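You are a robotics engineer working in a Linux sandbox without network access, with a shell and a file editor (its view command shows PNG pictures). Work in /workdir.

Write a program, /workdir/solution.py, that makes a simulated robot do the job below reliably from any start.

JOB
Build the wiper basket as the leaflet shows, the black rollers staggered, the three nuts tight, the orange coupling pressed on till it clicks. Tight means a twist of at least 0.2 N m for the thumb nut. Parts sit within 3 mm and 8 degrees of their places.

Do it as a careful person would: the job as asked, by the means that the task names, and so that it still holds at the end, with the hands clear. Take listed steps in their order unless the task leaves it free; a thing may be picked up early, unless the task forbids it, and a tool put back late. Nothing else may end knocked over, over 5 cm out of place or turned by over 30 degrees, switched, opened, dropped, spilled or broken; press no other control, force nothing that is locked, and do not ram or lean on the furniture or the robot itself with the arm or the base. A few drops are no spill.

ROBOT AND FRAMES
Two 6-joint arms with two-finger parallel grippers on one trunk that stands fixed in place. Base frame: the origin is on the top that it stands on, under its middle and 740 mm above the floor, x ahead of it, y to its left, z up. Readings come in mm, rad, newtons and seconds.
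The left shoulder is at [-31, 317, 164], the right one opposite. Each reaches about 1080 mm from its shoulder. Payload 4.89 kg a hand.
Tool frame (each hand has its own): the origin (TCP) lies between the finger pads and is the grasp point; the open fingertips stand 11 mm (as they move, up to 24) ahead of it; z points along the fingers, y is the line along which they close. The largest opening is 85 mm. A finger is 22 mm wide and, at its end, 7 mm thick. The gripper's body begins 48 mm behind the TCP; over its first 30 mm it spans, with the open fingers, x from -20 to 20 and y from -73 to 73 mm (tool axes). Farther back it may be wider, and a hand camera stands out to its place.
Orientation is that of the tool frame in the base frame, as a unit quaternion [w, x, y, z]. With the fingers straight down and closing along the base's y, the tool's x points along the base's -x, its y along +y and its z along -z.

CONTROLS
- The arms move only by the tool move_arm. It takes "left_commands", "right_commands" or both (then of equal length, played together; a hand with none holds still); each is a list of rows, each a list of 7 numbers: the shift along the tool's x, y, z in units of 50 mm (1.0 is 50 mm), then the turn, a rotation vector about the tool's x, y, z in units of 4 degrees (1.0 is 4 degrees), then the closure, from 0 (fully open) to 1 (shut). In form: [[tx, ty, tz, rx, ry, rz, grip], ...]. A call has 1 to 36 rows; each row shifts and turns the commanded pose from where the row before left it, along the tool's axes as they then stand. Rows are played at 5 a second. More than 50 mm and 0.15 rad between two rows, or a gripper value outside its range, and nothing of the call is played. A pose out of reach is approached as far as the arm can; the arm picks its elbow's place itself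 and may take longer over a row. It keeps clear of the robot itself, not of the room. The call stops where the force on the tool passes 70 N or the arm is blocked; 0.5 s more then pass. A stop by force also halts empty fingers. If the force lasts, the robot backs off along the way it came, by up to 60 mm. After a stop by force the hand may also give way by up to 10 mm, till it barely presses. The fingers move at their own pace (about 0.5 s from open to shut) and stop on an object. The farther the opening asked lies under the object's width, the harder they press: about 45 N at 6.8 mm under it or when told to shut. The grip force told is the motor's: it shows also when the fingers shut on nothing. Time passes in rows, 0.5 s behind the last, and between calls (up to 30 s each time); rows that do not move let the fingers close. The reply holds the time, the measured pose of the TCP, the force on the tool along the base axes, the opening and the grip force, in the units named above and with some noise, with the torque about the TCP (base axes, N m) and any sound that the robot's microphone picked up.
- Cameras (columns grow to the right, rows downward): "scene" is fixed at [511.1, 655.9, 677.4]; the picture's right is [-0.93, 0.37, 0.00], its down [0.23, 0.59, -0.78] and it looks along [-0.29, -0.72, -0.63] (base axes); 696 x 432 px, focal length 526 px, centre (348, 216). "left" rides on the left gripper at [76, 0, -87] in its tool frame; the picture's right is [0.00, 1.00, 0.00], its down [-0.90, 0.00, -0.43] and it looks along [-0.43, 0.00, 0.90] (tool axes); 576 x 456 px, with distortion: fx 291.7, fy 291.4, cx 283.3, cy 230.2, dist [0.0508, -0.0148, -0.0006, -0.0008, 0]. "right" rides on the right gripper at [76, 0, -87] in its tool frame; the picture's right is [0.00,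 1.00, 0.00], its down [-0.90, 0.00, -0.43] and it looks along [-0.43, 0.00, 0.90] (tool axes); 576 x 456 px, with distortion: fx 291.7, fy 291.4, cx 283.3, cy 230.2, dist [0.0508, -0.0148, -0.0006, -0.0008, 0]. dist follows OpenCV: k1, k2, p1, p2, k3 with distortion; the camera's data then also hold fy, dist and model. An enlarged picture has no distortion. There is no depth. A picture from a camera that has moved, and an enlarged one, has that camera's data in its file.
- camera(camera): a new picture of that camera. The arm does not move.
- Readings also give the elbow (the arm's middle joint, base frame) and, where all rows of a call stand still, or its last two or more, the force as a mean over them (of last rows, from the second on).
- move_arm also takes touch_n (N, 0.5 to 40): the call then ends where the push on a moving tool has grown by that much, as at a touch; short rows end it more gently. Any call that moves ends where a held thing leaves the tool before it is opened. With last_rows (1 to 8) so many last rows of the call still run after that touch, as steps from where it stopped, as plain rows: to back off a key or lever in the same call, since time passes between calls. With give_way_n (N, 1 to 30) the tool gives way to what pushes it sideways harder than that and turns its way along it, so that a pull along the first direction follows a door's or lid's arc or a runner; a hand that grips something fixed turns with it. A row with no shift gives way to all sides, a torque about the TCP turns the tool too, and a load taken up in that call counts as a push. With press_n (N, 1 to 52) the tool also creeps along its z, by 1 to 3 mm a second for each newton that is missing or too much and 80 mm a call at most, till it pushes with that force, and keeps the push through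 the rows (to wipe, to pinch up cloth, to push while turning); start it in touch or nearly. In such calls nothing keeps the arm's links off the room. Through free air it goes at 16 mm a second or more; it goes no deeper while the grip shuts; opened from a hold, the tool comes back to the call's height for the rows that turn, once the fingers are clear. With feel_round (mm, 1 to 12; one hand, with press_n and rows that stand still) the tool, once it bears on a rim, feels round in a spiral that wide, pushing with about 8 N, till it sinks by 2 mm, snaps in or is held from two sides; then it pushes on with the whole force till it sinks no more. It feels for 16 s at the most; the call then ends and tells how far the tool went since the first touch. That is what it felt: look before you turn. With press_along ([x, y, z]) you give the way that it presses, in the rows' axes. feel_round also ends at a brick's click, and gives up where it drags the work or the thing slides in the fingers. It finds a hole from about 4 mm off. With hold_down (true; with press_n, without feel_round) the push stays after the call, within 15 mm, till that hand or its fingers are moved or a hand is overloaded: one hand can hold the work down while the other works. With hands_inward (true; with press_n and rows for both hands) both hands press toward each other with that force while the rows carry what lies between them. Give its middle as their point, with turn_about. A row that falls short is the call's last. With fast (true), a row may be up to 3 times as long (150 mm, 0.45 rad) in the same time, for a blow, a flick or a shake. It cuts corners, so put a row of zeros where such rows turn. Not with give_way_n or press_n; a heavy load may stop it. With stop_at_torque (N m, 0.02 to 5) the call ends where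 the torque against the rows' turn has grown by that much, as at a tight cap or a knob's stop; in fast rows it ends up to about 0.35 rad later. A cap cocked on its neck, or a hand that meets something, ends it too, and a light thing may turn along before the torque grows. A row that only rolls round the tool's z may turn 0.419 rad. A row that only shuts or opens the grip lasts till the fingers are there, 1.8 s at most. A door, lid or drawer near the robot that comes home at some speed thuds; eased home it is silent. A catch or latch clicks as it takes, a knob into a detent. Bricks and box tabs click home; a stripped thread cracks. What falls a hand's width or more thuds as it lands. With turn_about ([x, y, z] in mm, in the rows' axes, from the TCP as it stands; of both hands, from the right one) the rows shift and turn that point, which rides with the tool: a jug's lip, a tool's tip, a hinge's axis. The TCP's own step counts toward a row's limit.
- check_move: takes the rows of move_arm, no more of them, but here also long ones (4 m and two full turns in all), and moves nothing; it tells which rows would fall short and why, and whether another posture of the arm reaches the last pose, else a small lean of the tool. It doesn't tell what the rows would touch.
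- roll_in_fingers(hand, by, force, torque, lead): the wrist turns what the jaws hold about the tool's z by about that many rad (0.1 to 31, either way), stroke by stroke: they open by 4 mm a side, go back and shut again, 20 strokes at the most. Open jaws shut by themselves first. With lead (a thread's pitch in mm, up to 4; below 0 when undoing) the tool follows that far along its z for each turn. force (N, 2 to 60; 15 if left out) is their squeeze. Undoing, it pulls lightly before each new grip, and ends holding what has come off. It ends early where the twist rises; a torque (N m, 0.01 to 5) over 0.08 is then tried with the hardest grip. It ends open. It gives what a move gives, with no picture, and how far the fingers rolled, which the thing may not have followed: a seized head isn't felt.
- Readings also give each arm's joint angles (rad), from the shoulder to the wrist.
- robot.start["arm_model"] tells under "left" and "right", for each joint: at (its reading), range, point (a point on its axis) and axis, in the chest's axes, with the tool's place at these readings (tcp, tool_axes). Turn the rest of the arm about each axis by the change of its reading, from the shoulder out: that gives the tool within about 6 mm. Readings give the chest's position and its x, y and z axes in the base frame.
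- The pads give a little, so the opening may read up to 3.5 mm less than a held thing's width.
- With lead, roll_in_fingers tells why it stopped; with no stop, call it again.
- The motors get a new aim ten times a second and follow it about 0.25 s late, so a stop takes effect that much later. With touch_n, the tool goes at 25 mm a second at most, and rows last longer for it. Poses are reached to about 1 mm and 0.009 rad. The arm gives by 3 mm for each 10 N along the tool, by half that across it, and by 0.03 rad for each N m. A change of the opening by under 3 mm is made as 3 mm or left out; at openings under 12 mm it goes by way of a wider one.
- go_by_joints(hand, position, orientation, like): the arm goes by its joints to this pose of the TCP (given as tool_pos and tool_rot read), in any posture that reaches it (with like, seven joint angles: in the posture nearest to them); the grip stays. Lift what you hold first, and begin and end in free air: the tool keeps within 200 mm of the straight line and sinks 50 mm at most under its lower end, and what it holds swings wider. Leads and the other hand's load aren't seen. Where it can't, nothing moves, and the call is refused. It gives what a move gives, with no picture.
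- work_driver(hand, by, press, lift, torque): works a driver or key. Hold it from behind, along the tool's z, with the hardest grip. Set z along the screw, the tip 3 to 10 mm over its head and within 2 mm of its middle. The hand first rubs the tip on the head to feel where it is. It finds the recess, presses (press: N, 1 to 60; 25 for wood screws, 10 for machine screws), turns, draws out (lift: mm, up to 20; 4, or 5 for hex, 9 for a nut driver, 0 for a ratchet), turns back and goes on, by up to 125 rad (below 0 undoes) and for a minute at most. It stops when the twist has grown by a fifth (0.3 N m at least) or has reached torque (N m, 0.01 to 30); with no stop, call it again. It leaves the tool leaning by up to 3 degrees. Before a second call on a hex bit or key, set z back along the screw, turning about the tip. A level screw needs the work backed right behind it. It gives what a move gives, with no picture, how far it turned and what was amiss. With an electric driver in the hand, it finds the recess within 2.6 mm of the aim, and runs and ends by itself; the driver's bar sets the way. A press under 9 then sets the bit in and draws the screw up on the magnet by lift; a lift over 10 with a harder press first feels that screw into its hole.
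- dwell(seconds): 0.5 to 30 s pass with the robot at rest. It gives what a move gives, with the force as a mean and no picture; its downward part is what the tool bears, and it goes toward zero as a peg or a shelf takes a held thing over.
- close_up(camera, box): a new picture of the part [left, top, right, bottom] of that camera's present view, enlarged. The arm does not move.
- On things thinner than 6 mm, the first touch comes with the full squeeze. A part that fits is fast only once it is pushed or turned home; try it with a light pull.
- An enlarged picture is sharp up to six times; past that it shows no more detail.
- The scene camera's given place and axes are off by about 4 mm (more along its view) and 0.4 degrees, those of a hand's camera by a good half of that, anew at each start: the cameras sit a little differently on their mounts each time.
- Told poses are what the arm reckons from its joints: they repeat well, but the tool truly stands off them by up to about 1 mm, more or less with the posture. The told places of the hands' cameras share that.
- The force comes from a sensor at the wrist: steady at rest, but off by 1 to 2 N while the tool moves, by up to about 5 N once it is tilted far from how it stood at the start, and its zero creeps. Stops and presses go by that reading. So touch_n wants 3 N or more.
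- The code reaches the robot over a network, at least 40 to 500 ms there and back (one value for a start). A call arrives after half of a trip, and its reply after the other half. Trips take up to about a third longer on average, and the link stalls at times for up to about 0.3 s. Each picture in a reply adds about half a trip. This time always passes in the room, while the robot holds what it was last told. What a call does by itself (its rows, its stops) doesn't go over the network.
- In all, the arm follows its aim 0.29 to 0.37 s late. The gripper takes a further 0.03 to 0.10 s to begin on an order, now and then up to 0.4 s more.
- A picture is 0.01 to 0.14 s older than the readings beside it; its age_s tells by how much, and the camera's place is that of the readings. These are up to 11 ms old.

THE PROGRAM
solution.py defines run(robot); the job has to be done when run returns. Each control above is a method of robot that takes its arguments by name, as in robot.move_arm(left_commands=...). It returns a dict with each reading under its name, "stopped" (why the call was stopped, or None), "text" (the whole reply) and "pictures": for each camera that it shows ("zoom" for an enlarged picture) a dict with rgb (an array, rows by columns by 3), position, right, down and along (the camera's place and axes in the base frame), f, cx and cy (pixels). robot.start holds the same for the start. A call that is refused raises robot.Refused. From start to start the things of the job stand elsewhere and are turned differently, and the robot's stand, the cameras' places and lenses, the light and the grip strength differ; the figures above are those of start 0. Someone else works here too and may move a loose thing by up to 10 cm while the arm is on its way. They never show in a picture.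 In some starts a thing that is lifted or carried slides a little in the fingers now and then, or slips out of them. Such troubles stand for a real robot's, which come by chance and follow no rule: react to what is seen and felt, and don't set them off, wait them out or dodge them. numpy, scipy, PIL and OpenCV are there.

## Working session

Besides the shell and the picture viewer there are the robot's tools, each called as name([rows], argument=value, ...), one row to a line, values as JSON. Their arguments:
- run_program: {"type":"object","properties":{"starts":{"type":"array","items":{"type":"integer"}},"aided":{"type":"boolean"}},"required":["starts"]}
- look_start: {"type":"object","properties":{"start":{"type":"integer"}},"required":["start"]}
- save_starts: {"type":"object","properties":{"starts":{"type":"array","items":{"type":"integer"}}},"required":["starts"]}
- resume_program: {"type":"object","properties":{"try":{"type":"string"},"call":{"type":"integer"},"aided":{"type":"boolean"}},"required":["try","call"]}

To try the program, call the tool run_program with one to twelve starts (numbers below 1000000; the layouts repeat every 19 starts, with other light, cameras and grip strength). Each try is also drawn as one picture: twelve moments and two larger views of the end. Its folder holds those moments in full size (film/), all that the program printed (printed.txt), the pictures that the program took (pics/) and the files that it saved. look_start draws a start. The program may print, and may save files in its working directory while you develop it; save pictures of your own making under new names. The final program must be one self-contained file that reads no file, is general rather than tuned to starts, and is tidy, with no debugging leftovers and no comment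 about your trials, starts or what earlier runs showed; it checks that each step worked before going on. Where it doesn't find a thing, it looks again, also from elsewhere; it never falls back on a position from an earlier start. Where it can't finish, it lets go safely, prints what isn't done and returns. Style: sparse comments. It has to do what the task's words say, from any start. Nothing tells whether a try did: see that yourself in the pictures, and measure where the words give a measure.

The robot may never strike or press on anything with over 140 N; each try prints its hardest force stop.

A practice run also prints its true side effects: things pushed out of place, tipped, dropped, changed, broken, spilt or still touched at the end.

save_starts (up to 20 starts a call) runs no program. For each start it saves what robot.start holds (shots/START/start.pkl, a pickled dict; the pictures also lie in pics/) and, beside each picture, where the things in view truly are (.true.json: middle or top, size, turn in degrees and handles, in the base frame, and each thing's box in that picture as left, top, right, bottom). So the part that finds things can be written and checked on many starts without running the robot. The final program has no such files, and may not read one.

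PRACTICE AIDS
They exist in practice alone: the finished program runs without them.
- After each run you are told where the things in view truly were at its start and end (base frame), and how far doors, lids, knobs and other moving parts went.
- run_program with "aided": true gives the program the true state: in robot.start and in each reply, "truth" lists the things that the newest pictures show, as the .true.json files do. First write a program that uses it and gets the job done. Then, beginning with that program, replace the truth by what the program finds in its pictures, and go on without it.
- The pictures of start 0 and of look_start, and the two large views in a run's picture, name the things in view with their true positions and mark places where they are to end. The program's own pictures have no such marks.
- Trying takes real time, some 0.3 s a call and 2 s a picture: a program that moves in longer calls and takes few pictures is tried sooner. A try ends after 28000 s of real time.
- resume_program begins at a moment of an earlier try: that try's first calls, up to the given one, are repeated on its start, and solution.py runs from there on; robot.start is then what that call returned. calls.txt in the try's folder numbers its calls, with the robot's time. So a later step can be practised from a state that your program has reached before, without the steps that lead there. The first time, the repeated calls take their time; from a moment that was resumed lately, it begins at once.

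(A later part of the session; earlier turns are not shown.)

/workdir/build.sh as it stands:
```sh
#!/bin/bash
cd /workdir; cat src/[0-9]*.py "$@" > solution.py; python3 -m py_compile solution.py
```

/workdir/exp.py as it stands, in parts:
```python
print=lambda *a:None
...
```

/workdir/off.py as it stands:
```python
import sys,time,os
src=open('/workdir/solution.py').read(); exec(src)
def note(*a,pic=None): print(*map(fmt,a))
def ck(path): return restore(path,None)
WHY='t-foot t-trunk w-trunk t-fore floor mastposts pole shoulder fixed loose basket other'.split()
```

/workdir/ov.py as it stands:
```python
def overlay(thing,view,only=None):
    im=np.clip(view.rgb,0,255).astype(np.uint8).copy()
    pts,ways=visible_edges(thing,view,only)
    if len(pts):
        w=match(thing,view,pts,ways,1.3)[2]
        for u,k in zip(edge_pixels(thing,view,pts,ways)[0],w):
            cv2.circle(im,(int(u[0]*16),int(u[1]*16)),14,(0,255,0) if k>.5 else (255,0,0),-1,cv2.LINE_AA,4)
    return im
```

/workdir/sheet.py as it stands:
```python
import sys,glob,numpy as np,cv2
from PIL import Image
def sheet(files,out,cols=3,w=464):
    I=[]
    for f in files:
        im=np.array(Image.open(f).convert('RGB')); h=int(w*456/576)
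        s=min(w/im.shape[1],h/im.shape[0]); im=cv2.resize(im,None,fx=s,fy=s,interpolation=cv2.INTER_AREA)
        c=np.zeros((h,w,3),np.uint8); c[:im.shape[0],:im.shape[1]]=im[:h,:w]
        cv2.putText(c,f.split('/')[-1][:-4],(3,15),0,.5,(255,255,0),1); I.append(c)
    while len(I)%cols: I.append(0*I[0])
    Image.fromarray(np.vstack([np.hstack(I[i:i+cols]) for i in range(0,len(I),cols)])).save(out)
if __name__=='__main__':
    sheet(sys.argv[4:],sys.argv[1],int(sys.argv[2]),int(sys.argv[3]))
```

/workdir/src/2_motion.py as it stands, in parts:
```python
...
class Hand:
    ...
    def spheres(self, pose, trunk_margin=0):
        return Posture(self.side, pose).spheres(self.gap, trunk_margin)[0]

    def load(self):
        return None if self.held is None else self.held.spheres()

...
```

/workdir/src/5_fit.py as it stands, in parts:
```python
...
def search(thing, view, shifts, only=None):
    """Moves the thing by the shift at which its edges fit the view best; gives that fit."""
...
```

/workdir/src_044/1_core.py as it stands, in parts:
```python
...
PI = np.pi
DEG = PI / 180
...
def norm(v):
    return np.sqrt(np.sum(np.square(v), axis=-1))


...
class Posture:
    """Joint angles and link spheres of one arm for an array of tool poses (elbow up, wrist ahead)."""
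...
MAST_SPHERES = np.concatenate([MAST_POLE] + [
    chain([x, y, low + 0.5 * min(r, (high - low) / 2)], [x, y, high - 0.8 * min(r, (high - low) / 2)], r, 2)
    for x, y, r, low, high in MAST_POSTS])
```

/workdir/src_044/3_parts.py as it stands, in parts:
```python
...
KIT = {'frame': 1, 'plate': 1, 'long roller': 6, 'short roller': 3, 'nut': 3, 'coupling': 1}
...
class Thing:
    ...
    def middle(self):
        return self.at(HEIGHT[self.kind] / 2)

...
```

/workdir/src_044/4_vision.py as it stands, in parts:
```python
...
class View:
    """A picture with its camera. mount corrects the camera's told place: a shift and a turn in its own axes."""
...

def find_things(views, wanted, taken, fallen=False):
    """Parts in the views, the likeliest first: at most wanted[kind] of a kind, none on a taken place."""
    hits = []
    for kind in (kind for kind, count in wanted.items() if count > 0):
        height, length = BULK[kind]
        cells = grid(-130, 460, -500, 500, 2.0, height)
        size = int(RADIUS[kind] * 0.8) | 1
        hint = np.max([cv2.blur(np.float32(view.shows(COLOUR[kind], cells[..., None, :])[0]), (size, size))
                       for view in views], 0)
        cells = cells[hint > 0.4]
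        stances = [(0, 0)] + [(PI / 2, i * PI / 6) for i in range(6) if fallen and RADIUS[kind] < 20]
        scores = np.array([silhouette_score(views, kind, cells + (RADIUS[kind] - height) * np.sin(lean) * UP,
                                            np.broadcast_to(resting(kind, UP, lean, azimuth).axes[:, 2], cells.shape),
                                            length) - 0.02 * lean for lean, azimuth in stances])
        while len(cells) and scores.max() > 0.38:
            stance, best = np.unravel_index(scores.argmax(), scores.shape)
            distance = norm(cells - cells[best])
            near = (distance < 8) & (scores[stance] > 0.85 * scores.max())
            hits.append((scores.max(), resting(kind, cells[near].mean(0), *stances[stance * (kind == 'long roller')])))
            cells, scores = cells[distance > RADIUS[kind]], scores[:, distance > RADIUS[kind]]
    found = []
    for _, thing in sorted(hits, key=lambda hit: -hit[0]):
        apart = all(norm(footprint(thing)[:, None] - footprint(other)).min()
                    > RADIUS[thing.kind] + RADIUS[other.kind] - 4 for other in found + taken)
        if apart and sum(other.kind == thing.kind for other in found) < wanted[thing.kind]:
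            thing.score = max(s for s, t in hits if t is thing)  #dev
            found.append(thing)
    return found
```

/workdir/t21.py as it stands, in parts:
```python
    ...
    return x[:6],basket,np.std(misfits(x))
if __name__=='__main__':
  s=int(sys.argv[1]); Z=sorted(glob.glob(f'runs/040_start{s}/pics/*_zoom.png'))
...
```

run_program(starts=[236,120,135,107,134,138,129,117,133,103,137,112], aided=true)

```text
start 236: the program ran to its end; ended at 96 s after 32 calls; force stops 0; side effects: none; picture: runs/046_start236/film.png
truly, at the start (base frame, mm): wiper frame middle [208.0, 19.0, 73.0], turned -85.0 degrees; long roller middle [262.0, 189.0, 23.0], turned -105.0 degrees; long roller middle [88.0, 122.0, 23.0], turned -55.0 degrees; long roller middle [138.0, 103.0, 23.0], turned -75.0 degrees; short roller middle [197.0, 109.0, 13.0], turned -103.0 degrees; long roller middle [211.0, 262.0, 23.0], turned -55.0 degrees; long roller middle [131.0, 281.0, 23.0], turned -56.0 degrees; long roller middle [67.0, 59.0, 23.0], turned -71.0 degrees; short roller middle [187.0, 197.0, 13.0], turned -68.0 degrees; top plate middle [227.0, -147.0, 20.0], turned -54.0 degrees; thumb nut middle [39.0, -212.0, 8.0], turned -79.0 degrees; drive coupling middle [143.0, -281.0, 16.0], turned -113.0 degrees; leaflet middle [459.0, -95.0, 133.0], turned -78.0 degrees
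truly, at the end (base frame, mm): wiper frame middle [208.0, 19.0, 73.0], turned -85.0 degrees; short roller middle [172.0, 334.0, 13.0], turned -88.0 degrees; long roller middle [262.0, 189.0, 23.0], turned -105.0 degrees; long roller middle [88.0, 122.0, 23.0], turned -55.0 degrees; long roller middle [138.0, 103.0, 23.0], turned -75.0 degrees; short roller middle [197.0, 109.0, 13.0], turned -103.0 degrees; long roller middle [211.0, 262.0, 23.0], turned -55.0 degrees; long roller middle [131.0, 281.0, 23.0], turned -56.0 degrees; long roller middle [67.0, 59.0, 23.0], turned -71.0 degrees; short roller middle [187.0, 197.0, 13.0], turned -68.0 degrees; top plate middle [227.0, -147.0, 20.0], turned -54.0 degrees; thumb nut middle [75.0, -125.0, 8.0], turned -78.0 degrees; thumb nut middle [39.0, -212.0, 8.0], turned -79.0 degrees; thumb nut middle [116.0, -211.0, 8.0], turned -55.0 degrees; drive coupling middle [143.0, -281.0, 16.0], turned -113.0 degrees; leaflet middle [459.0, -95.0, 133.0], turned -78.0 degrees

start 120: the program ran to its end; ended at 95 s after 31 calls; force stops 0; side effects: none; picture: runs/046_start120/film.png
truly, at the start (base frame, mm): wiper frame middle [217.0, -1.0, 73.0], turned -93.0 degrees; short roller middle [-12.0, 124.0, 13.0], turned -89.0 degrees; long roller middle [261.0, 193.0, 23.0], turned -125.0 degrees; long roller middle [98.0, 73.0, 23.0], turned -61.0 degrees; long roller middle [189.0, 87.0, 23.0], turned -90.0 degrees; short roller middle [161.0, 170.0, 13.0], turned -64.0 degrees; long roller middle [139.0, 219.0, 23.0], turned -95.0 degrees; long roller middle [226.0, 132.0, 23.0], turned -92.0 degrees; short roller middle [112.0, 155.0, 13.0], turned -76.0 degrees; top plate middle [231.0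, -156.0, 20.0], turned -103.0 degrees; thumb nut middle [100.0, -43.0, 8.0], turned -61.0 degrees; leaflet middle [436.0, -70.0, 133.0], turned -91.0 degrees
truly, at the end (base frame, mm): wiper frame middle [217.0, -1.0, 73.0], turned -93.0 degrees; short roller middle [-12.0, 124.0, 13.0], turned -89.0 degrees; long roller middle [261.0, 193.0, 23.0], turned -125.0 degrees; long roller middle [98.0, 73.0, 23.0], turned -61.0 degrees; long roller middle [189.0, 87.0, 23.0], turned -90.0 degrees; short roller middle [161.0, 170.0, 13.0], turned -64.0 degrees; long roller middle [268.0, 294.0, 23.0], turned -83.0 degrees; long roller middle [139.0, 219.0, 23.0], turned -95.0 degrees; long roller middle [226.0, 132.0, 23.0], turned -92.0 degrees; short roller middle [112.0, 155.0, 13.0], turned -76.0 degrees; top plate middle [231.0, -156.0, 20.0], turned -103.0 degrees; thumb nut middle [100.0, -43.0, 8.0], turned -61.0 degrees; thumb nut middle [76.0, -257.0, 8.0], turned -66.0 degrees; thumb nut middle [10.0, -194.0, 8.0], turned -128.0 degrees; drive coupling middle [182.0, -267.0, 16.0], turned -85.0 degrees; leaflet middle [436.0, -70.0, 133.0], turned -91.0 degrees

start 135: the program ran to its end; ended at 92 s after 31 calls; force stops 0; side effects: none; picture: runs/046_start135/film.png
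truly, at the start (base frame, mm): wiper frame middle [208.0, 20.0, 73.0], turned -108.0 degrees; short roller middle [108.0, 277.0, 13.0], turned -71.0 degrees; long roller middle [314.0, 300.0, 23.0], turned -93.0 degrees; long roller middle [295.0, 171.0, 23.0], turned -68.0 degrees; long roller middle [216.0, 171.0, 23.0], turned -79.0 degrees; short roller middle [39.0, 268.0, 13.0], turned -110.0 degrees; long roller middle [15.0, 161.0, 23.0], turned -102.0 degrees; long roller middle [152.0, 179.0, 23.0], turned -104.0 degrees; short roller middle [96.0, 53.0, 13.0], turned -85.0 degrees; top plate middle [212.0, -176.0, 20.0], turned -86.0 degrees; thumb nut middle [100.0, -44.0, 8.0], turned -106.0 degrees; thumb nut middle [125.0, -174.0, 8.0], turned -80.0 degrees; thumb nut middle [66.0, -288.0, 8.0], turned -125.0 degrees; drive coupling middle [237.0, -309.0, 16.0], turned -114.0 degrees; leaflet middle [452.0, 27.0, 133.0], turned -90.0 degrees
truly, at the end (base frame, mm): wiper frame middle [208.0, 20.0, 73.0], turned -108.0 degrees; short roller middle [108.0, 277.0, 13.0], turned -71.0 degrees; long roller middle [314.0, 300.0, 23.0], turned -93.0 degrees; long roller middle [295.0, 171.0, 23.0], turned -68.0 degrees; long roller middle [216.0, 171.0, 23.0], turned -79.0 degrees; short roller middle [39.0, 268.0, 13.0], turned -110.0 degrees; long roller middle [204.0, 328.0, 23.0], turned -72.0 degrees; long roller middle [15.0, 161.0, 23.0], turned -102.0 degrees; long roller middle [152.0, 179.0, 23.0], turned -104.0 degrees; short roller middle [96.0, 53.0, 13.0], turned -85.0 degrees; top plate middle [212.0, -176.0, 20.0], turned -86.0 degrees; thumb nut middle [100.0, -44.0, 8.0], turned -106.0 degrees; thumb nut middle [125.0, -174.0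, 8.0], turned -80.0 degrees; thumb nut middle [66.0, -288.0, 8.0], turned -125.0 degrees; drive coupling middle [237.0, -309.0, 16.0], turned -114.0 degrees; leaflet middle [452.0, 27.0, 133.0], turned -90.0 degrees

start 107: the program ran to its end; ended at 93 s after 31 calls; force stops 0; side effects: none; picture: runs/046_start107/film.png
truly, at the start (base frame, mm): wiper frame middle [194.0, 29.0, 73.0], turned -123.0 degrees; short roller middle [60.0, 289.0, 13.0], turned -109.0 degrees; long roller middle [297.0, 108.0, 23.0], turned -100.0 degrees; long roller middle [191.0, 149.0, 23.0], turned -61.0 degrees; short roller middle [8.0, 171.0, 13.0], turned -129.0 degrees; long roller middle [182.0, 243.0, 23.0], turned -109.0 degrees; long roller middle [234.0, 204.0, 23.0], turned -56.0 degrees; long roller middle [35.0, 85.0, 23.0], turned -125.0 degrees; short roller middle [129.0, 237.0, 13.0], turned -66.0 degrees; top plate middle [248.0, -165.0, 20.0], turned -94.0 degrees; thumb nut middle [89.0, -47.0, 8.0], turned -60.0 degrees; thumb nut middle [77.0, -148.0, 8.0], turned -66.0 degrees; thumb nut middle [115.0, -299.0, 8.0], turned -123.0 degrees; drive coupling middle [271.0, -259.0, 16.0], turned -81.0 degrees; leaflet middle [454.0, 12.0, 133.0], turned -83.0 degrees
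truly, at the end (base frame, mm): wiper frame middle [194.0, 29.0, 73.0], turned -123.0 degrees; short roller middle [60.0, 289.0, 13.0], turned -109.0 degrees; long roller middle [258.0, 336.0, 23.0], turned -85.0 degrees; long roller middle [297.0, 108.0, 23.0], turned -100.0 degrees; long roller middle [191.0, 149.0, 23.0], turned -61.0 degrees; short roller middle [8.0, 171.0, 13.0], turned -129.0 degrees; long roller middle [182.0, 243.0, 23.0], turned -109.0 degrees; long roller middle [234.0, 204.0, 23.0], turned -56.0 degrees; long roller middle [35.0, 85.0, 23.0], turned -125.0 degrees; short roller middle [129.0, 237.0, 13.0], turned -66.0 degrees; top plate middle [248.0, -165.0, 20.0], turned -94.0 degrees; thumb nut middle [89.0, -47.0, 8.0], turned -60.0 degrees; thumb nut middle [77.0, -148.0, 8.0], turned -66.0 degrees; drive coupling middle [271.0, -259.0, 16.0], turned -81.0 degrees; leaflet middle [454.0, 12.0, 133.0], turned -83.0 degrees

start 134: the program ran to its end; ended at 95 s after 31 calls; force stops 0; side effects: none; picture: runs/046_start134/film.png
truly, at the start (base frame, mm): wiper frame middle [148.0, 20.0, 73.0], turned -88.0 degrees; long roller middle [257.0, 234.0, 23.0], turned -97.0 degrees; long roller middle [304.0, 104.0, 23.0], turned -74.0 degrees; long roller middle [246.0, 44.0, 23.0], turned -82.0 degrees; short roller middle [-18.0, 160.0, 13.0], turned -92.0 degrees; long roller middle [14.0, 229.0, 23.0], turned -117.0 degrees; long roller middle [165.0, 218.0, 23.0], turned -86.0 degrees; long roller middle [40.0, 96.0, 23.0], turned -110.0 degrees; short roller middle [125.0, 132.0, 13.0], turned -92.0 degrees; top plate middle [249.0, -147.0, 20.0], turned -75.0 degrees; thumb nut middle [24.0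, -89.0, 8.0], turned -109.0 degrees; thumb nut middle [4.0, -159.0, 8.0], turned -70.0 degrees; thumb nut middle [-16.0, -210.0, 8.0], turned -116.0 degrees; drive coupling middle [125.0, -160.0, 16.0], turned -117.0 degrees; leaflet middle [473.0, -106.0, 133.0], turned -92.0 degrees
truly, at the end (base frame, mm): wiper frame middle [148.0, 20.0, 73.0], turned -88.0 degrees; short roller middle [150.0, 293.0, 13.0], turned -88.0 degrees; long roller middle [257.0, 234.0, 23.0], turned -97.0 degrees; long roller middle [304.0, 104.0, 23.0], turned -74.0 degrees; long roller middle [246.0, 44.0, 23.0], turned -82.0 degrees; short roller middle [-18.0, 160.0, 13.0], turned -92.0 degrees; long roller middle [14.0, 229.0, 23.0], turned -117.0 degrees; long roller middle [165.0, 218.0, 23.0], turned -86.0 degrees; long roller middle [40.0, 96.0, 23.0], turned -110.0 degrees; short roller middle [125.0, 132.0, 13.0], turned -92.0 degrees; top plate middle [249.0, -147.0, 20.0], turned -75.0 degrees; thumb nut middle [24.0, -89.0, 8.0], turned -109.0 degrees; thumb nut middle [4.0, -159.0, 8.0], turned -70.0 degrees; thumb nut middle [-16.0, -210.0, 8.0], turned -116.0 degrees; drive coupling middle [125.0, -160.0, 16.0], turned -117.0 degrees; leaflet middle [473.0, -106.0, 133.0], turned -92.0 degrees

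start 138: the program ran to its end; ended at 105 s after 32 calls; force stops 0; side effects: none; picture: runs/046_start138/film.png
truly, at the start (base frame, mm): wiper frame middle [198.0, 41.0, 73.0], turned -91.0 degrees; long roller middle [270.0, 261.0, 23.0], turned -64.0 degrees; long roller middle [181.0, 289.0, 23.0], turned -108.0 degrees; long roller middle [214.0, 158.0, 23.0], turned -117.0 degrees; short roller middle [93.0, 219.0, 13.0], turned -62.0 degrees; long roller middle [248.0, 326.0, 23.0], turned -115.0 degrees; long roller middle [186.0, 223.0, 23.0], turned -111.0 degrees; short roller middle [73.0, 125.0, 13.0], turned -104.0 degrees; top plate middle [238.0, -103.0, 20.0], turned -115.0 degrees; thumb nut middle [13.0, -80.0, 8.0], turned -86.0 degrees; thumb nut middle [174.0, -209.0, 8.0], turned -74.0 degrees; thumb nut middle [74.0, -169.0, 8.0], turned -81.0 degrees; drive coupling middle [239.0, -271.0, 16.0], turned -55.0 degrees; leaflet middle [481.0, 37.0, 133.0], turned -80.0 degrees
truly, at the end (base frame, mm): wiper frame middle [198.0, 41.0, 73.0], turned -91.0 degrees; short roller middle [2.0, 288.0, 13.0], turned -127.0 degrees; long roller middle [270.0, 261.0, 23.0], turned -64.0 degrees; long roller middle [181.0, 289.0, 23.0], turned -108.0 degrees; long roller middle [214.0, 158.0, 23.0], turned -117.0 degrees; short roller middle [93.0, 219.0, 13.0], turned -62.0 degrees; long roller middle [248.0, 326.0, 23.0], turned -115.0 degrees; long roller middle [14.0, 115.0, 23.0], turned -56.0 degrees; long roller middle [186.0, 223.0, 23.0], turned -111.0 degrees; short roller middle [73.0, 125.0, 13.0], turned -104.0 degrees; top plate middle [238.0, -103.0, 20.0], turned -115.0 degrees; thumb nut middle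 [13.0, -80.0, 8.0], turned -86.0 degrees; thumb nut middle [174.0, -209.0, 8.0], turned -74.0 degrees; thumb nut middle [74.0, -169.0, 8.0], turned -81.0 degrees; drive coupling middle [239.0, -271.0, 16.0], turned -55.0 degrees; leaflet middle [481.0, 37.0, 133.0], turned -80.0 degrees

start 129: the program ran to its end; ended at 97 s after 31 calls; force stops 0; side effects: none; picture: runs/046_start129/film.png
truly, at the start (base frame, mm): wiper frame middle [206.0, -10.0, 73.0], turned -81.0 degrees; short roller middle [-10.0, 260.0, 13.0], turned -118.0 degrees; long roller middle [301.0, 271.0, 23.0], turned -79.0 degrees; long roller middle [224.0, 282.0, 23.0], turned -58.0 degrees; long roller middle [310.0, 82.0, 23.0], turned -89.0 degrees; short roller middle [59.0, 284.0, 13.0], turned -88.0 degrees; long roller middle [165.0, 308.0, 23.0], turned -120.0 degrees; long roller middle [141.0, 255.0, 23.0], turned -110.0 degrees; long roller middle [17.0, 129.0, 23.0], turned -109.0 degrees; short roller middle [79.0, 224.0, 13.0], turned -64.0 degrees; top plate middle [248.0, -157.0, 20.0], turned -62.0 degrees; thumb nut middle [98.0, -123.0, 8.0], turned -83.0 degrees; thumb nut middle [38.0, -91.0, 8.0], turned -96.0 degrees; thumb nut middle [43.0, -157.0, 8.0], turned -64.0 degrees; drive coupling middle [148.0, -276.0, 16.0], turned -52.0 degrees; leaflet middle [457.0, 124.0, 133.0], turned -85.0 degrees
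truly, at the end (base frame, mm): wiper frame middle [206.0, -10.0, 73.0], turned -81.0 degrees; short roller middle [-10.0, 260.0, 13.0], turned -118.0 degrees; long roller middle [301.0, 271.0, 23.0], turned -79.0 degrees; long roller middle [224.0, 282.0, 23.0], turned -58.0 degrees; long roller middle [310.0, 82.0, 23.0], turned -89.0 degrees; short roller middle [59.0, 284.0, 13.0], turned -88.0 degrees; long roller middle [165.0, 308.0, 23.0], turned -120.0 degrees; long roller middle [141.0, 255.0, 23.0], turned -110.0 degrees; long roller middle [17.0, 129.0, 23.0], turned -109.0 degrees; short roller middle [79.0, 224.0, 13.0], turned -64.0 degrees; top plate middle [248.0, -157.0, 20.0], turned -62.0 degrees; thumb nut middle [98.0, -123.0, 8.0], turned -83.0 degrees; thumb nut middle [38.0, -91.0, 8.0], turned -96.0 degrees; thumb nut middle [43.0, -157.0, 8.0], turned -64.0 degrees; drive coupling middle [148.0, -276.0, 16.0], turned -52.0 degrees; leaflet middle [457.0, 124.0, 133.0], turned -85.0 degrees

start 117: the program ran to its end; ended at 91 s after 32 calls; force stops 0; side effects: none; picture: runs/046_start117/film.png
truly, at the start (base frame, mm): wiper frame middle [132.0, 94.0, 73.0], turned 119.0 degrees; short roller middle [155.0, -198.0, 13.0], turned 113.0 degrees; long roller middle [-19.0, -221.0, 23.0], turned 77.0 degrees; long roller middle [60.0, -158.0, 23.0], turned 119.0 degrees; long roller middle [106.0, -54.0, 23.0], turned 109.0 degrees; short roller middle [221.0, -167.0, 13.0], turned 73.0 degrees; long roller middle [106.0, -234.0, 23.0], turned 100.0 degrees; long roller middle [132.0, -114.0, 23.0], turned 87.0 degrees; long roller middle [273.0, 59.0, 23.0], turned 61.0 degrees; short roller middle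 [263.0, -56.0, 13.0], turned 100.0 degrees; top plate middle [82.0, 257.0, 20.0], turned 76.0 degrees; thumb nut middle [274.0, 150.0, 8.0], turned 99.0 degrees; thumb nut middle [249.0, 240.0, 8.0], turned 59.0 degrees; thumb nut middle [303.0, 286.0, 8.0], turned 124.0 degrees
truly, at the end (base frame, mm): wiper frame middle [132.0, 94.0, 73.0], turned 119.0 degrees; short roller middle [155.0, -198.0, 13.0], turned 113.0 degrees; long roller middle [-19.0, -221.0, 23.0], turned 77.0 degrees; long roller middle [60.0, -158.0, 23.0], turned 119.0 degrees; long roller middle [106.0, -54.0, 23.0], turned 109.0 degrees; short roller middle [221.0, -167.0, 13.0], turned 73.0 degrees; long roller middle [106.0, -234.0, 23.0], turned 100.0 degrees; long roller middle [132.0, -114.0, 23.0], turned 87.0 degrees; long roller middle [273.0, 59.0, 23.0], turned 61.0 degrees; short roller middle [263.0, -56.0, 13.0], turned 100.0 degrees; top plate middle [82.0, 257.0, 20.0], turned 76.0 degrees; thumb nut middle [274.0, 150.0, 8.0], turned 99.0 degrees; thumb nut middle [249.0, 240.0, 8.0], turned 59.0 degrees; thumb nut middle [303.0, 286.0, 8.0], turned 124.0 degrees; drive coupling middle [-26.0, 313.0, 16.0], turned 90.0 degrees; leaflet middle [-203.0, 28.0, 133.0], turned 90.0 degrees

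start 133: the program ran to its end; ended at 96 s after 32 calls; force stops 0; side effects: none; picture: runs/046_start133/film.png
truly, at the start (base frame, mm): wiper frame middle [124.0, -42.0, 73.0], turned 66.0 degrees; short roller middle [247.0, -352.0, 13.0], turned 102.0 degrees; long roller middle [66.0, -291.0, 23.0], turned 90.0 degrees; long roller middle [0.0, -158.0, 23.0], turned 65.0 degrees; long roller middle [78.0, -181.0, 23.0], turned 58.0 degrees; short roller middle [146.0, -293.0, 13.0], turned 119.0 degrees; long roller middle [289.0, -188.0, 23.0], turned 75.0 degrees; long roller middle [192.0, -273.0, 23.0], turned 101.0 degrees; long roller middle [278.0, -56.0, 23.0], turned 101.0 degrees; short roller middle [149.0, -161.0, 13.0], turned 125.0 degrees; top plate middle [5.0, 124.0, 20.0], turned 102.0 degrees; thumb nut middle [243.0, 123.0, 8.0], turned 105.0 degrees; thumb nut middle [297.0, 81.0, 8.0], turned 75.0 degrees; thumb nut middle [283.0, 272.0, 8.0], turned 92.0 degrees; drive coupling middle [177.0, 255.0, 16.0], turned 76.0 degrees
truly, at the end (base frame, mm): wiper frame middle [124.0, -42.0, 73.0], turned 66.0 degrees; short roller middle [247.0, -352.0, 13.0], turned 102.0 degrees; long roller middle [66.0, -291.0, 23.0], turned 90.0 degrees; long roller middle [0.0, -158.0, 23.0], turned 65.0 degrees; long roller middle [78.0, -181.0, 23.0], turned 58.0 degrees; short roller middle [146.0, -293.0, 13.0], turned 119.0 degrees; long roller middle [289.0, -188.0, 23.0], turned 75.0 degrees; long roller middle [192.0, -273.0, 23.0], turned 101.0 degrees; long roller middle [278.0, -56.0, 23.0], turned 101.0 degrees; short roller middle [149.0, -161.0, 13.0], turned 125.0 degrees; top plate middle [5.0,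 124.0, 20.0], turned 102.0 degrees; thumb nut middle [243.0, 123.0, 8.0], turned 105.0 degrees; thumb nut middle [297.0, 81.0, 8.0], turned 75.0 degrees; thumb nut middle [283.0, 272.0, 8.0], turned 92.0 degrees; drive coupling middle [177.0, 255.0, 16.0], turned 76.0 degrees; leaflet middle [-192.0, -117.0, 133.0], turned 97.0 degrees

start 103: the program ran to its end; ended at 104 s after 32 calls; force stops 0; side effects: none; picture: runs/046_start103/film.png
truly, at the start (base frame, mm): wiper frame middle [208.0, 19.0, 73.0], turned -85.0 degrees; long roller middle [262.0, 189.0, 23.0], turned -105.0 degrees; long roller middle [88.0, 122.0, 23.0], turned -55.0 degrees; long roller middle [138.0, 103.0, 23.0], turned -75.0 degrees; short roller middle [197.0, 109.0, 13.0], turned -103.0 degrees; long roller middle [211.0, 262.0, 23.0], turned -55.0 degrees; long roller middle [67.0, 59.0, 23.0], turned -71.0 degrees; short roller middle [187.0, 197.0, 13.0], turned -68.0 degrees; top plate middle [227.0, -147.0, 20.0], turned -54.0 degrees; thumb nut middle [75.0, -125.0, 8.0], turned -78.0 degrees; thumb nut middle [39.0, -212.0, 8.0], turned -79.0 degrees; thumb nut middle [116.0, -211.0, 8.0], turned -55.0 degrees; drive coupling middle [143.0, -281.0, 16.0], turned -113.0 degrees; leaflet middle [459.0, -95.0, 133.0], turned -78.0 degrees
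truly, at the end (base frame, mm): wiper frame middle [208.0, 19.0, 73.0], turned -85.0 degrees; short roller middle [172.0, 334.0, 13.0], turned -88.0 degrees; long roller middle [262.0, 189.0, 23.0], turned -105.0 degrees; long roller middle [88.0, 122.0, 23.0], turned -55.0 degrees; long roller middle [138.0, 103.0, 23.0], turned -75.0 degrees; short roller middle [197.0, 109.0, 13.0], turned -103.0 degrees; long roller middle [211.0, 262.0, 23.0], turned -55.0 degrees; long roller middle [131.0, 281.0, 23.0], turned -56.0 degrees; long roller middle [67.0, 59.0, 23.0], turned -71.0 degrees; short roller middle [187.0, 197.0, 13.0], turned -68.0 degrees; top plate middle [227.0, -147.0, 20.0], turned -54.0 degrees; thumb nut middle [75.0, -125.0, 8.0], turned -78.0 degrees; thumb nut middle [39.0, -212.0, 8.0], turned -79.0 degrees; thumb nut middle [116.0, -211.0, 8.0], turned -55.0 degrees; drive coupling middle [143.0, -281.0, 16.0], turned -113.0 degrees; leaflet middle [459.0, -95.0, 133.0], turned -78.0 degrees

start 137: the program ran to its end; ended at 99 s after 32 calls; force stops 0; side effects: none; picture: runs/046_start137/film.png
truly, at the start (base frame, mm): wiper frame middle [139.0, 19.0, 73.0], turned 69.0 degrees; long roller middle [54.0, -194.0, 23.0], turned 84.0 degrees; long roller middle [131.0, -234.0, 23.0], turned 82.0 degrees; long roller middle [106.0, -161.0, 23.0], turned 63.0 degrees; long roller middle [175.0, -299.0, 23.0], turned 103.0 degrees; long roller middle [97.0, -86.0, 23.0], turned 122.0 degrees; long roller middle [169.0, -153.0, 23.0], turned 125.0 degrees; short roller middle [327.0, -89.0, 13.0], turned 76.0 degrees; top plate middle [80.0, 205.0, 20.0], turned 62.0 degrees; thumb nut middle [304.0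, 117.0, 8.0], turned 83.0 degrees; thumb nut middle [325.0, 220.0, 8.0], turned 53.0 degrees; thumb nut middle [220.0, 245.0, 8.0], turned 83.0 degrees; drive coupling middle [160.0, 338.0, 16.0], turned 121.0 degrees
truly, at the end (base frame, mm): wiper frame middle [139.0, 19.0, 73.0], turned 69.0 degrees; short roller middle [272.0, -251.0, 13.0], turned 56.0 degrees; long roller middle [54.0, -194.0, 23.0], turned 84.0 degrees; long roller middle [131.0, -234.0, 23.0], turned 82.0 degrees; long roller middle [106.0, -161.0, 23.0], turned 63.0 degrees; short roller middle [301.0, -170.0, 13.0], turned 79.0 degrees; long roller middle [175.0, -299.0, 23.0], turned 103.0 degrees; long roller middle [97.0, -86.0, 23.0], turned 122.0 degrees; long roller middle [169.0, -153.0, 23.0], turned 125.0 degrees; short roller middle [327.0, -89.0, 13.0], turned 76.0 degrees; top plate middle [80.0, 205.0, 20.0], turned 62.0 degrees; thumb nut middle [304.0, 117.0, 8.0], turned 83.0 degrees; thumb nut middle [325.0, 220.0, 8.0], turned 53.0 degrees; thumb nut middle [220.0, 245.0, 8.0], turned 83.0 degrees; drive coupling middle [160.0, 338.0, 16.0], turned 121.0 degrees; leaflet middle [-165.0, 33.0, 133.0], turned 91.0 degrees

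start 112: the program ran to its end; ended at 107 s after 32 calls; force stops 0; side effects: none; picture: runs/046_start112/film.png
truly, at the start (base frame, mm): wiper frame middle [143.0, 37.0, 73.0], turned -65.0 degrees; long roller middle [265.0, 229.0, 23.0], turned -102.0 degrees; long roller middle [204.0, 235.0, 23.0], turned -96.0 degrees; long roller middle [182.0, 180.0, 23.0], turned -88.0 degrees; short roller middle [-12.0, 180.0, 13.0], turned -94.0 degrees; long roller middle [249.0, 312.0, 23.0], turned -53.0 degrees; long roller middle [251.0, 111.0, 23.0], turned -75.0 degrees; long roller middle [9.0, 127.0, 23.0], turned -90.0 degrees; short roller middle [67.0, 185.0, 13.0], turned -72.0 degrees; top plate middle [210.0, -131.0, 20.0], turned -111.0 degrees; thumb nut middle [100.0, -136.0, 8.0], turned -103.0 degrees; thumb nut middle [5.0, -194.0, 8.0], turned -67.0 degrees; thumb nut middle [125.0, -260.0, 8.0], turned -54.0 degrees; drive coupling middle [244.0, -241.0, 16.0], turned -62.0 degrees; leaflet middle [436.0, 71.0, 133.0], turned -91.0 degrees
truly, at the end (base frame, mm): wiper frame middle [143.0, 37.0, 73.0], turned -65.0 degrees; short roller middle [194.0, 333.0, 13.0], turned -104.0 degrees; long roller middle [265.0, 229.0, 23.0], turned -102.0 degrees; long roller middle [204.0, 235.0, 23.0], turned -96.0 degrees; long roller middle [182.0, 180.0, 23.0], turned -88.0 degrees; short roller middle [-12.0, 180.0, 13.0], turned -94.0 degrees; long roller middle [249.0, 312.0, 23.0], turned -53.0 degrees; long roller middle [251.0, 111.0, 23.0], turned -75.0 degrees; long roller middle [9.0, 127.0, 23.0], turned -90.0 degrees; short roller middle [67.0, 185.0, 13.0], turned -72.0 degrees; top plate middle [210.0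, -131.0, 20.0], turned -111.0 degrees; thumb nut middle [100.0, -136.0, 8.0], turned -103.0 degrees; thumb nut middle [5.0, -194.0, 8.0], turned -67.0 degrees; thumb nut middle [125.0, -260.0, 8.0], turned -54.0 degrees; drive coupling middle [244.0, -241.0, 16.0], turned -62.0 degrees; leaflet middle [436.0, 71.0, 133.0], turned -91.0 degrees
```

```bash
cd /workdir; for d in runs/046_*; do echo "${d#runs/046_start}: $(grep -E 'TROUBLE|STOP|LEAF|TRUTH|mount' $d/log.txt | cut -d' ' -f2- | sed 's/\[[^]]*\] \(0\.[0-9]*\)$/\1/' | tr '\n' '|' | cut -c1-200) min $(grep things $d/log.txt | grep -oE ' 0\.[0-9]+;' | sort | head -1)"; done; grep AT runs/046_start120/log.txt
```

```text
103: TRUTH (459.0, -95.0, 133.0) -78.00|mount right 4 0.11|mount left 4 0.11|LEAF [362.0 -116.0] 12.00 13|   if job.basket and not job.lost: note('LEAF',job.room.leaflet[:2],job.room.leaflet[2]/DEG,len(job min  0.45;
107: TRUTH (454.0, 12.0, 133.0) -83.00|mount right 4 0.11|mount left 4 0.11|LEAF [358.0 0.0] 8.00 14|   if job.basket and not job.lost: note('LEAF',job.room.leaflet[:2],job.room.leaflet[2]/DEG,len(job.room min  0.43;
112: TRUTH (436.0, 71.0, 133.0) -91.00|mount right 4 0.11|mount left 4 0.11|LEAF [338.0 72.0] 0.00 14|   if job.basket and not job.lost: note('LEAF',job.room.leaflet[:2],job.room.leaflet[2]/DEG,len(job.roo min  0.49;
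117: TRUTH (-203.0, 28.0, 133.0) 90.00|mount left 4 0.11|mount right 4 0.11|LEAF [-110.0 28.0] 180.00 14|   if job.basket and not job.lost: note('LEAF',job.room.leaflet[:2],job.room.leaflet[2]/DEG,len(job. min  0.75;
120: TRUTH (436.0, -70.0, 133.0) -91.00|mount right 4 0.12|mount left 4 0.11|LEAF [342.0 -72.0] 0.00 14|   if job.basket and not job.lost: note('LEAF',job.room.leaflet[:2],job.room.leaflet[2]/DEG,len(job.r min  0.67;
129: TRUTH (457.0, 124.0, 133.0) -85.00|mount right 4 0.11|mount left 4 0.13|LEAF [362.0 120.0] 4.00 14|   if job.basket and not job.lost: note('LEAF',job.room.leaflet[:2],job.room.leaflet[2]/DEG,len(job.r min  0.50;
133: TRUTH (-192.0, -117.0, 133.0) 97.00|mount left 4 0.09|mount right 4 0.09|LEAF [-94.0 -108.0] 188.00 14|   if job.basket and not job.lost: note('LEAF',job.room.leaflet[:2],job.room.leaflet[2]/DEG,len(j min  0.62;
134: TRUTH (473.0, -106.0, 133.0) -92.00|mount right 4 0.12|mount left 4 0.10|LEAF [378.0 -104.0] -2.00 14|   if job.basket and not job.lost: note('LEAF',job.room.leaflet[:2],job.room.leaflet[2]/DEG,len(jo min  0.48;
135: TRUTH (452.0, 27.0, 133.0) -90.00|mount right 4 0.09|mount left 4 0.15|LEAF [354.0 28.0] 0.00 14|   if job.basket and not job.lost: note('LEAF',job.room.leaflet[:2],job.room.leaflet[2]/DEG,len(job.roo min  0.65;
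137: TRUTH (-165.0, 33.0, 133.0) 91.00|mount left 4 0.10|mount right 4 0.11|LEAF [-74.0 44.0] 182.00 14|   if job.basket and not job.lost: note('LEAF',job.room.leaflet[:2],job.room.leaflet[2]/DEG,len(job.r min  0.66;
138: TRUTH (481.0, 37.0, 133.0) -80.00|mount right 4 0.11|mount left 4 0.12|LEAF [386.0 20.0] 10.00 14|   if job.basket and not job.lost: note('LEAF',job.room.leaflet[:2],job.room.leaflet[2]/DEG,len(job.ro min  0.56;
236: TRUTH (459.0, -95.0, 133.0) -78.00|mount right 4 0.11|mount left 4 0.12|LEAF [366.0 -124.0] 12.00 14|   if job.basket and not job.lost: note('LEAF',job.room.leaflet[:2],job.room.leaflet[2]/DEG,len(job min  0.45;
0 === ck 0 call 0/0 LOCATE
2 AT [498.0 345.6 356.0] [559.3 -41.9 330.0]
5 AT [300.1 439.6 330.0] [559.3 -41.9 330.0]
9 AT [300.2 439.6 330.1] [300.2 -439.6 329.4]
```

```bash
cd /workdir; for s in 103 107 112 134 236 129; do echo "$s: $(grep ' things' runs/046_start$s/log.txt | tr ';' '\n' | tail -4 | tr '\n' ';')"; done; grep " things" runs/046_start103/log.txt; ls runs/046_start103/pics | grep -v json | tr '\n' ' '; python3 sheet.py view/a.png 3 640 $(ls runs/046_start103/pics/*.png | sed -n 4,8p)
```

```text
103:  shor 173,335 0.55; long 261,190 0.51; long 131,282 0.45;;
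107:  shor 130,239 0.44; shor 11,172 0.43; shor 60,281 0.43;;
112:  nut 100,-137 0.72; shor 67,183 0.70; shor 193,332 0.49;;
134:  shor 150,295 0.51; long 14,231 0.51; nut 24,-88 0.48;;
236:  long 132,280 0.66; long 212,262 0.66; shor 174,330 0.45;;
129:  long 312,83 0.61; long 300,273 0.56; nut 37,-92 0.50;;
103 things plat 225,-145 0.93; nut 38,-213 0.91; long 66,60 0.89; nut 114,-212 0.86; coup 143,-280 0.83; long 87,124 0.81; long 137,106 0.80; nut 73,-125 0.78; shor 196,110 0.74; shor 187,197 0.70; shor 173,335 0.55; long 261,190 0.51; long 131,282 0.45;
000_left.png 000_right.png 000_scene.png 006_scene.png 009_left.png 012_left.png 017_right.png 020_right.png 025_zoom.png 028_zoom.png 030_zoom.png 033_zoom.png 039_zoom.png 042_zoom.png 044_zoom.png 047_zoom.png 
```

View /workdir/view/a.png

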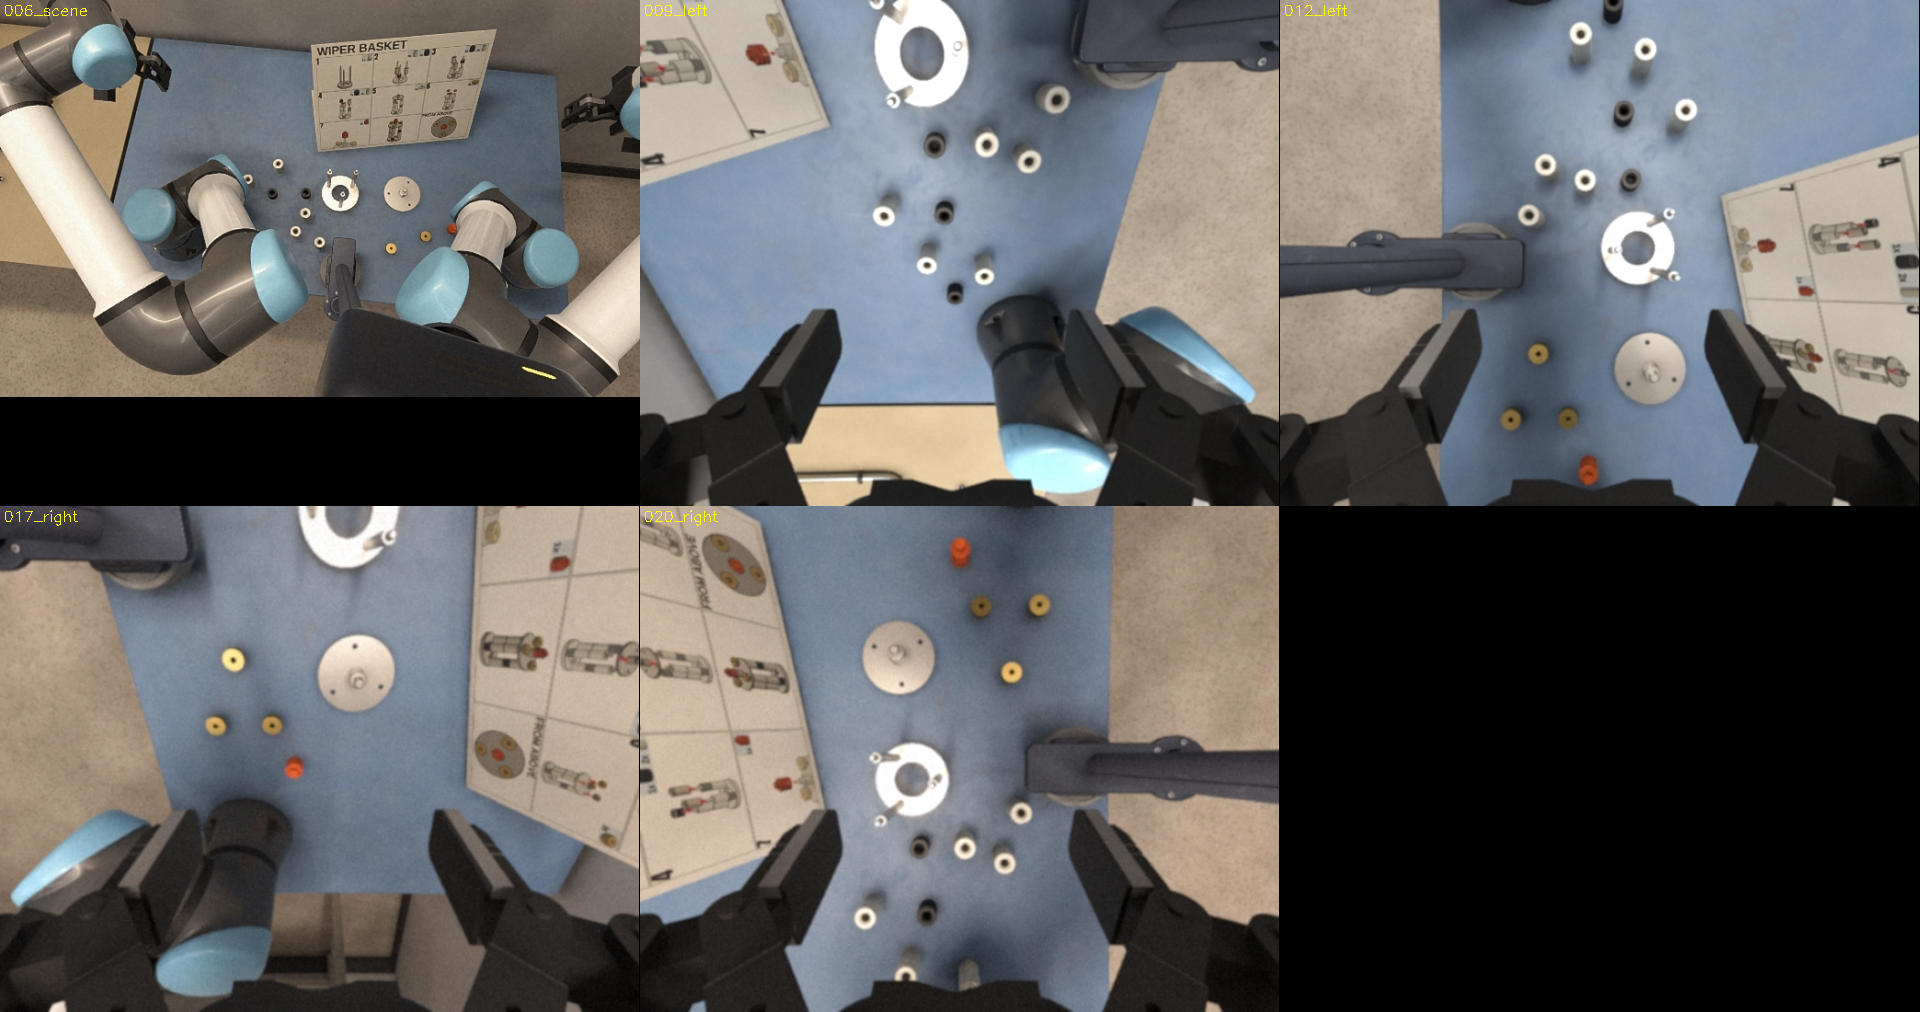

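```bash
cd /workdir; ./build.sh dev.py; cat > t29.py <<'E'
from off import *
import json,glob,pickle,re
def pic(p):
    j=json.load(open(p[:-4]+'.json')); j['rgb']=np.array(Image.open(p).convert('RGB')); return j
def truth(L):
    out={}
    for f in glob.glob('shots/*/pics/*.true.json'):
        if int(f.split('/')[1])%19==L:
            t=json.load(open(f)); t=t if isinstance(t,list) else t['things']
            for x in t:
                k={'wiper frame':'frame','top plate':'plate','thumb nut':'nut','drive coupling':'coupling'}.get(x['name'],x['name'])
                if k in KIT and all(norm(np.subtract(x['centre'][:2],c))>5 for c in out.get(k,[])): out.setdefault(k,[]).append(x['centre'][:2])
    return out
PARK=lambda s:np.array([300,440*s,330,PI,0])
def survey(d):
    fs=[f for f in sorted(glob.glob(d+'/pics/*.png')) if not f.split('/')[-1].startswith('000')][:5]
    views=[]; n={1:0,-1:0}
    for f in fs:
        P={1:PARK(1),-1:PARK(-1)}
        if 'scene' not in f:
            s=1 if 'left' in f else -1
            P[s]=np.array([[175,110*s,340,-PI/2*s,5*DEG],[150,-20*s,340,PI/2*s,-25*DEG]][n[s]]); n[s]+=1
        views.append(View(pic(f),blockers=np.concatenate([Posture(s,p).spheres(85.)[0] for s,p in P.items()]+[MAST_SPHERES])))
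    return views
DIRS={}
for d in sorted(glob.glob('runs/0[34]*')):
    if int(d[5:8])>=35 and os.path.isdir(d) and len(glob.glob(d+'/pics/00[1-9]_scene.png')): DIRS[int(re.search(r'start(\d+)',d)[1])]=d
if __name__=='__main__':
    print(len(DIRS),sorted(DIRS)); T={L:truth(L) for L in range(19)}; print([sum(map(len,t.values())) for t in T.values()]); pickle.dump(T,open('truth.pkl','wb'))
    t0=time.time(); v=survey(DIRS[103]); print([(t.kind[:4],round(t.score,2)) for t in find_things(v,KIT,[])],time.time()-t0)
E
python3 t29.py
```

```text
60 [0, 1, 2, 3, 4, 5, 6, 7, 8, 9, 10, 11, 46, 47, 50, 51, 52, 53, 54, 55, 56, 57, 60, 61, 67, 68, 103, 107, 112, 117, 120, 129, 133, 134, 135, 137, 138, 209, 210, 211, 212, 213, 214, 215, 216, 218, 219, 220, 221, 222, 223, 224, 225, 226, 227, 228, 231, 233, 236, 239]
[15, 15, 14, 15, 15, 15, 15, 15, 14, 14, 15, 15, 15, 15, 15, 15, 15, 15, 15]
[('plat', np.float64(0.93)), ('nut', np.float64(0.91)), ('long', np.float64(0.89)), ('nut', np.float64(0.86)), ('coup', np.float64(0.84)), ('fram', np.float64(0.82)), ('long', np.float64(0.81)), ('long', np.float64(0.8)), ('nut', np.float64(0.78)), ('shor', np.float64(0.75)), ('shor', np.float64(0.7)), ('shor', np.float64(0.55)), ('long', np.float64(0.51)), ('long', np.float64(0.45))] 4.190475225448608
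```

```bash
cd /workdir; cat > t30.py <<'E'
import t29,off,inspect
from t29 import *
T=pickle.load(open('truth.pkl','rb'))
for L,k,c in ((2,'long roller',[204,328]),(8,'short roller',[172,334])):
    if all(norm(np.subtract(c,x))>5 for x in T[L][k]): T[L][k].append(c)
a=off.src.index('def find_things'); code=off.src[a:off.src.index('# -----',a)]
exec(re.sub(r'scores.max\(\) > [0-9.]+','scores.max() > 0.15',code),off.__dict__)
def evaluate(starts,kinds,show=0.5):
    lo,hi={k:[] for k in kinds},{k:[] for k in kinds}
    for n in starts:
        found=off.find_things(survey(DIRS[n]),{k:KIT[k]+2 for k in kinds},[],fallen=False); t=T[n%19]
        for k in kinds:
            for c in t[k]:
                s=max([f.score for f in found if f.kind==k and norm(f.middle()[:2]-c)<12],default=0); lo[k].append((round(float(s),2),n,tuple(map(int,c))))
            for f in found:
                if f.kind==k and all(norm(f.middle()[:2]-c)>=12 for c in t[k]): hi[k].append((round(float(f.score),2),n,tuple(map(int,f.middle()[:2]))))
    for k in kinds: print(k,'\n  true ',*sorted(lo[k])[:9],'\n  false',*sorted(hi[k])[::-1][:7])
if __name__=='__main__': evaluate(sorted(DIRS),list(KIT))
E
time timeout 570 python3 t30.py
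```

```text
frame 
  true  (0.63, 8, (208, 19)) (0.67, 233, (198, 41)) (0.78, 129, (206, -10)) (0.8, 120, (217, -1)) (0.8, 214, (198, 41)) (0.81, 11, (112, 10)) (0.82, 103, (208, 19)) (0.82, 239, (112, 10)) (0.85, 61, (139, 19)) 
  false
plate 
  true  (0.76, 233, (238, -103)) (0.78, 120, (231, -156)) (0.83, 56, (300, -188)) (0.84, 11, (59, 141)) (0.84, 129, (248, -157)) (0.85, 61, (80, 205)) (0.85, 218, (279, -28)) (0.87, 239, (59, 141)) (0.89, 0, (5, 124)) 
  false (0.46, 222, (-124, 82)) (0.45, 51, (-125, 79)) (0.33, 137, (-110, -146)) (0.32, 135, (397, 209)) (0.32, 134, (412, -286)) (0.32, 47, (411, 225)) (0.31, 227, (434, -279))
long roller 
  true  (0.37, 103, (211, 262)) (0.44, 8, (211, 262)) (0.45, 103, (131, 281)) (0.45, 211, (314, 300)) (0.47, 107, (182, 243)) (0.48, 56, (280, 274)) (0.51, 5, (181, 289)) (0.51, 5, (270, 261)) (0.51, 103, (262, 189)) 
  false (0.46, 228, (297, 78)) (0.45, 209, (297, 84)) (0.43, 236, (335, 82)) (0.38, 9, (420, -157)) (0.37, 231, (-120, -168)) (0.37, 227, (405, 102)) (0.37, 225, (433, -169))
short roller 
  true  (0.43, 107, (8, 171)) (0.43, 107, (60, 289)) (0.44, 107, (129, 237)) (0.45, 236, (172, 334)) (0.47, 228, (247, -352)) (0.49, 0, (247, -352)) (0.49, 67, (209, -293)) (0.49, 112, (194, 333)) (0.5, 11, (163, -340)) 
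  false (0.68, 218, (199, 377)) (0.59, 9, (199, 373)) (0.54, 47, (199, 375)) (0.32, 11, (-60, 373)) (0.26, 7, (-38, -48)) (0.25, 60, (365, 347)) (0.24, 220, (349, -400))
nut 
  true  (0.0, 209, (297, 81)) (0.0, 228, (297, 81)) (0.43, 213, (304, 117)) (0.45, 209, (243, 123)) (0.48, 134, (24, -89)) (0.5, 129, (38, -91)) (0.53, 134, (4, -159)) (0.54, 138, (13, -80)) (0.54, 227, (5, -129)) 
  false (0.16, 10, (429, -489)) (0.15, 216, (-71, 437))
coupling 
  true  (0.52, 219, (218, 361)) (0.6, 223, (297, -210)) (0.64, 10, (218, 361)) (0.67, 137, (160, 338)) (0.68, 218, (270, -139)) (0.69, 8, (143, -281)) (0.69, 212, (-26, 313)) (0.7, 134, (125, -160)) (0.71, 220, (50, 288)) 
  false (0.28, 223, (314, -198)) (0.18, 117, (-34, 334))
real	3m40.954s
user	3m23.651s
sys	0m24.705s
```

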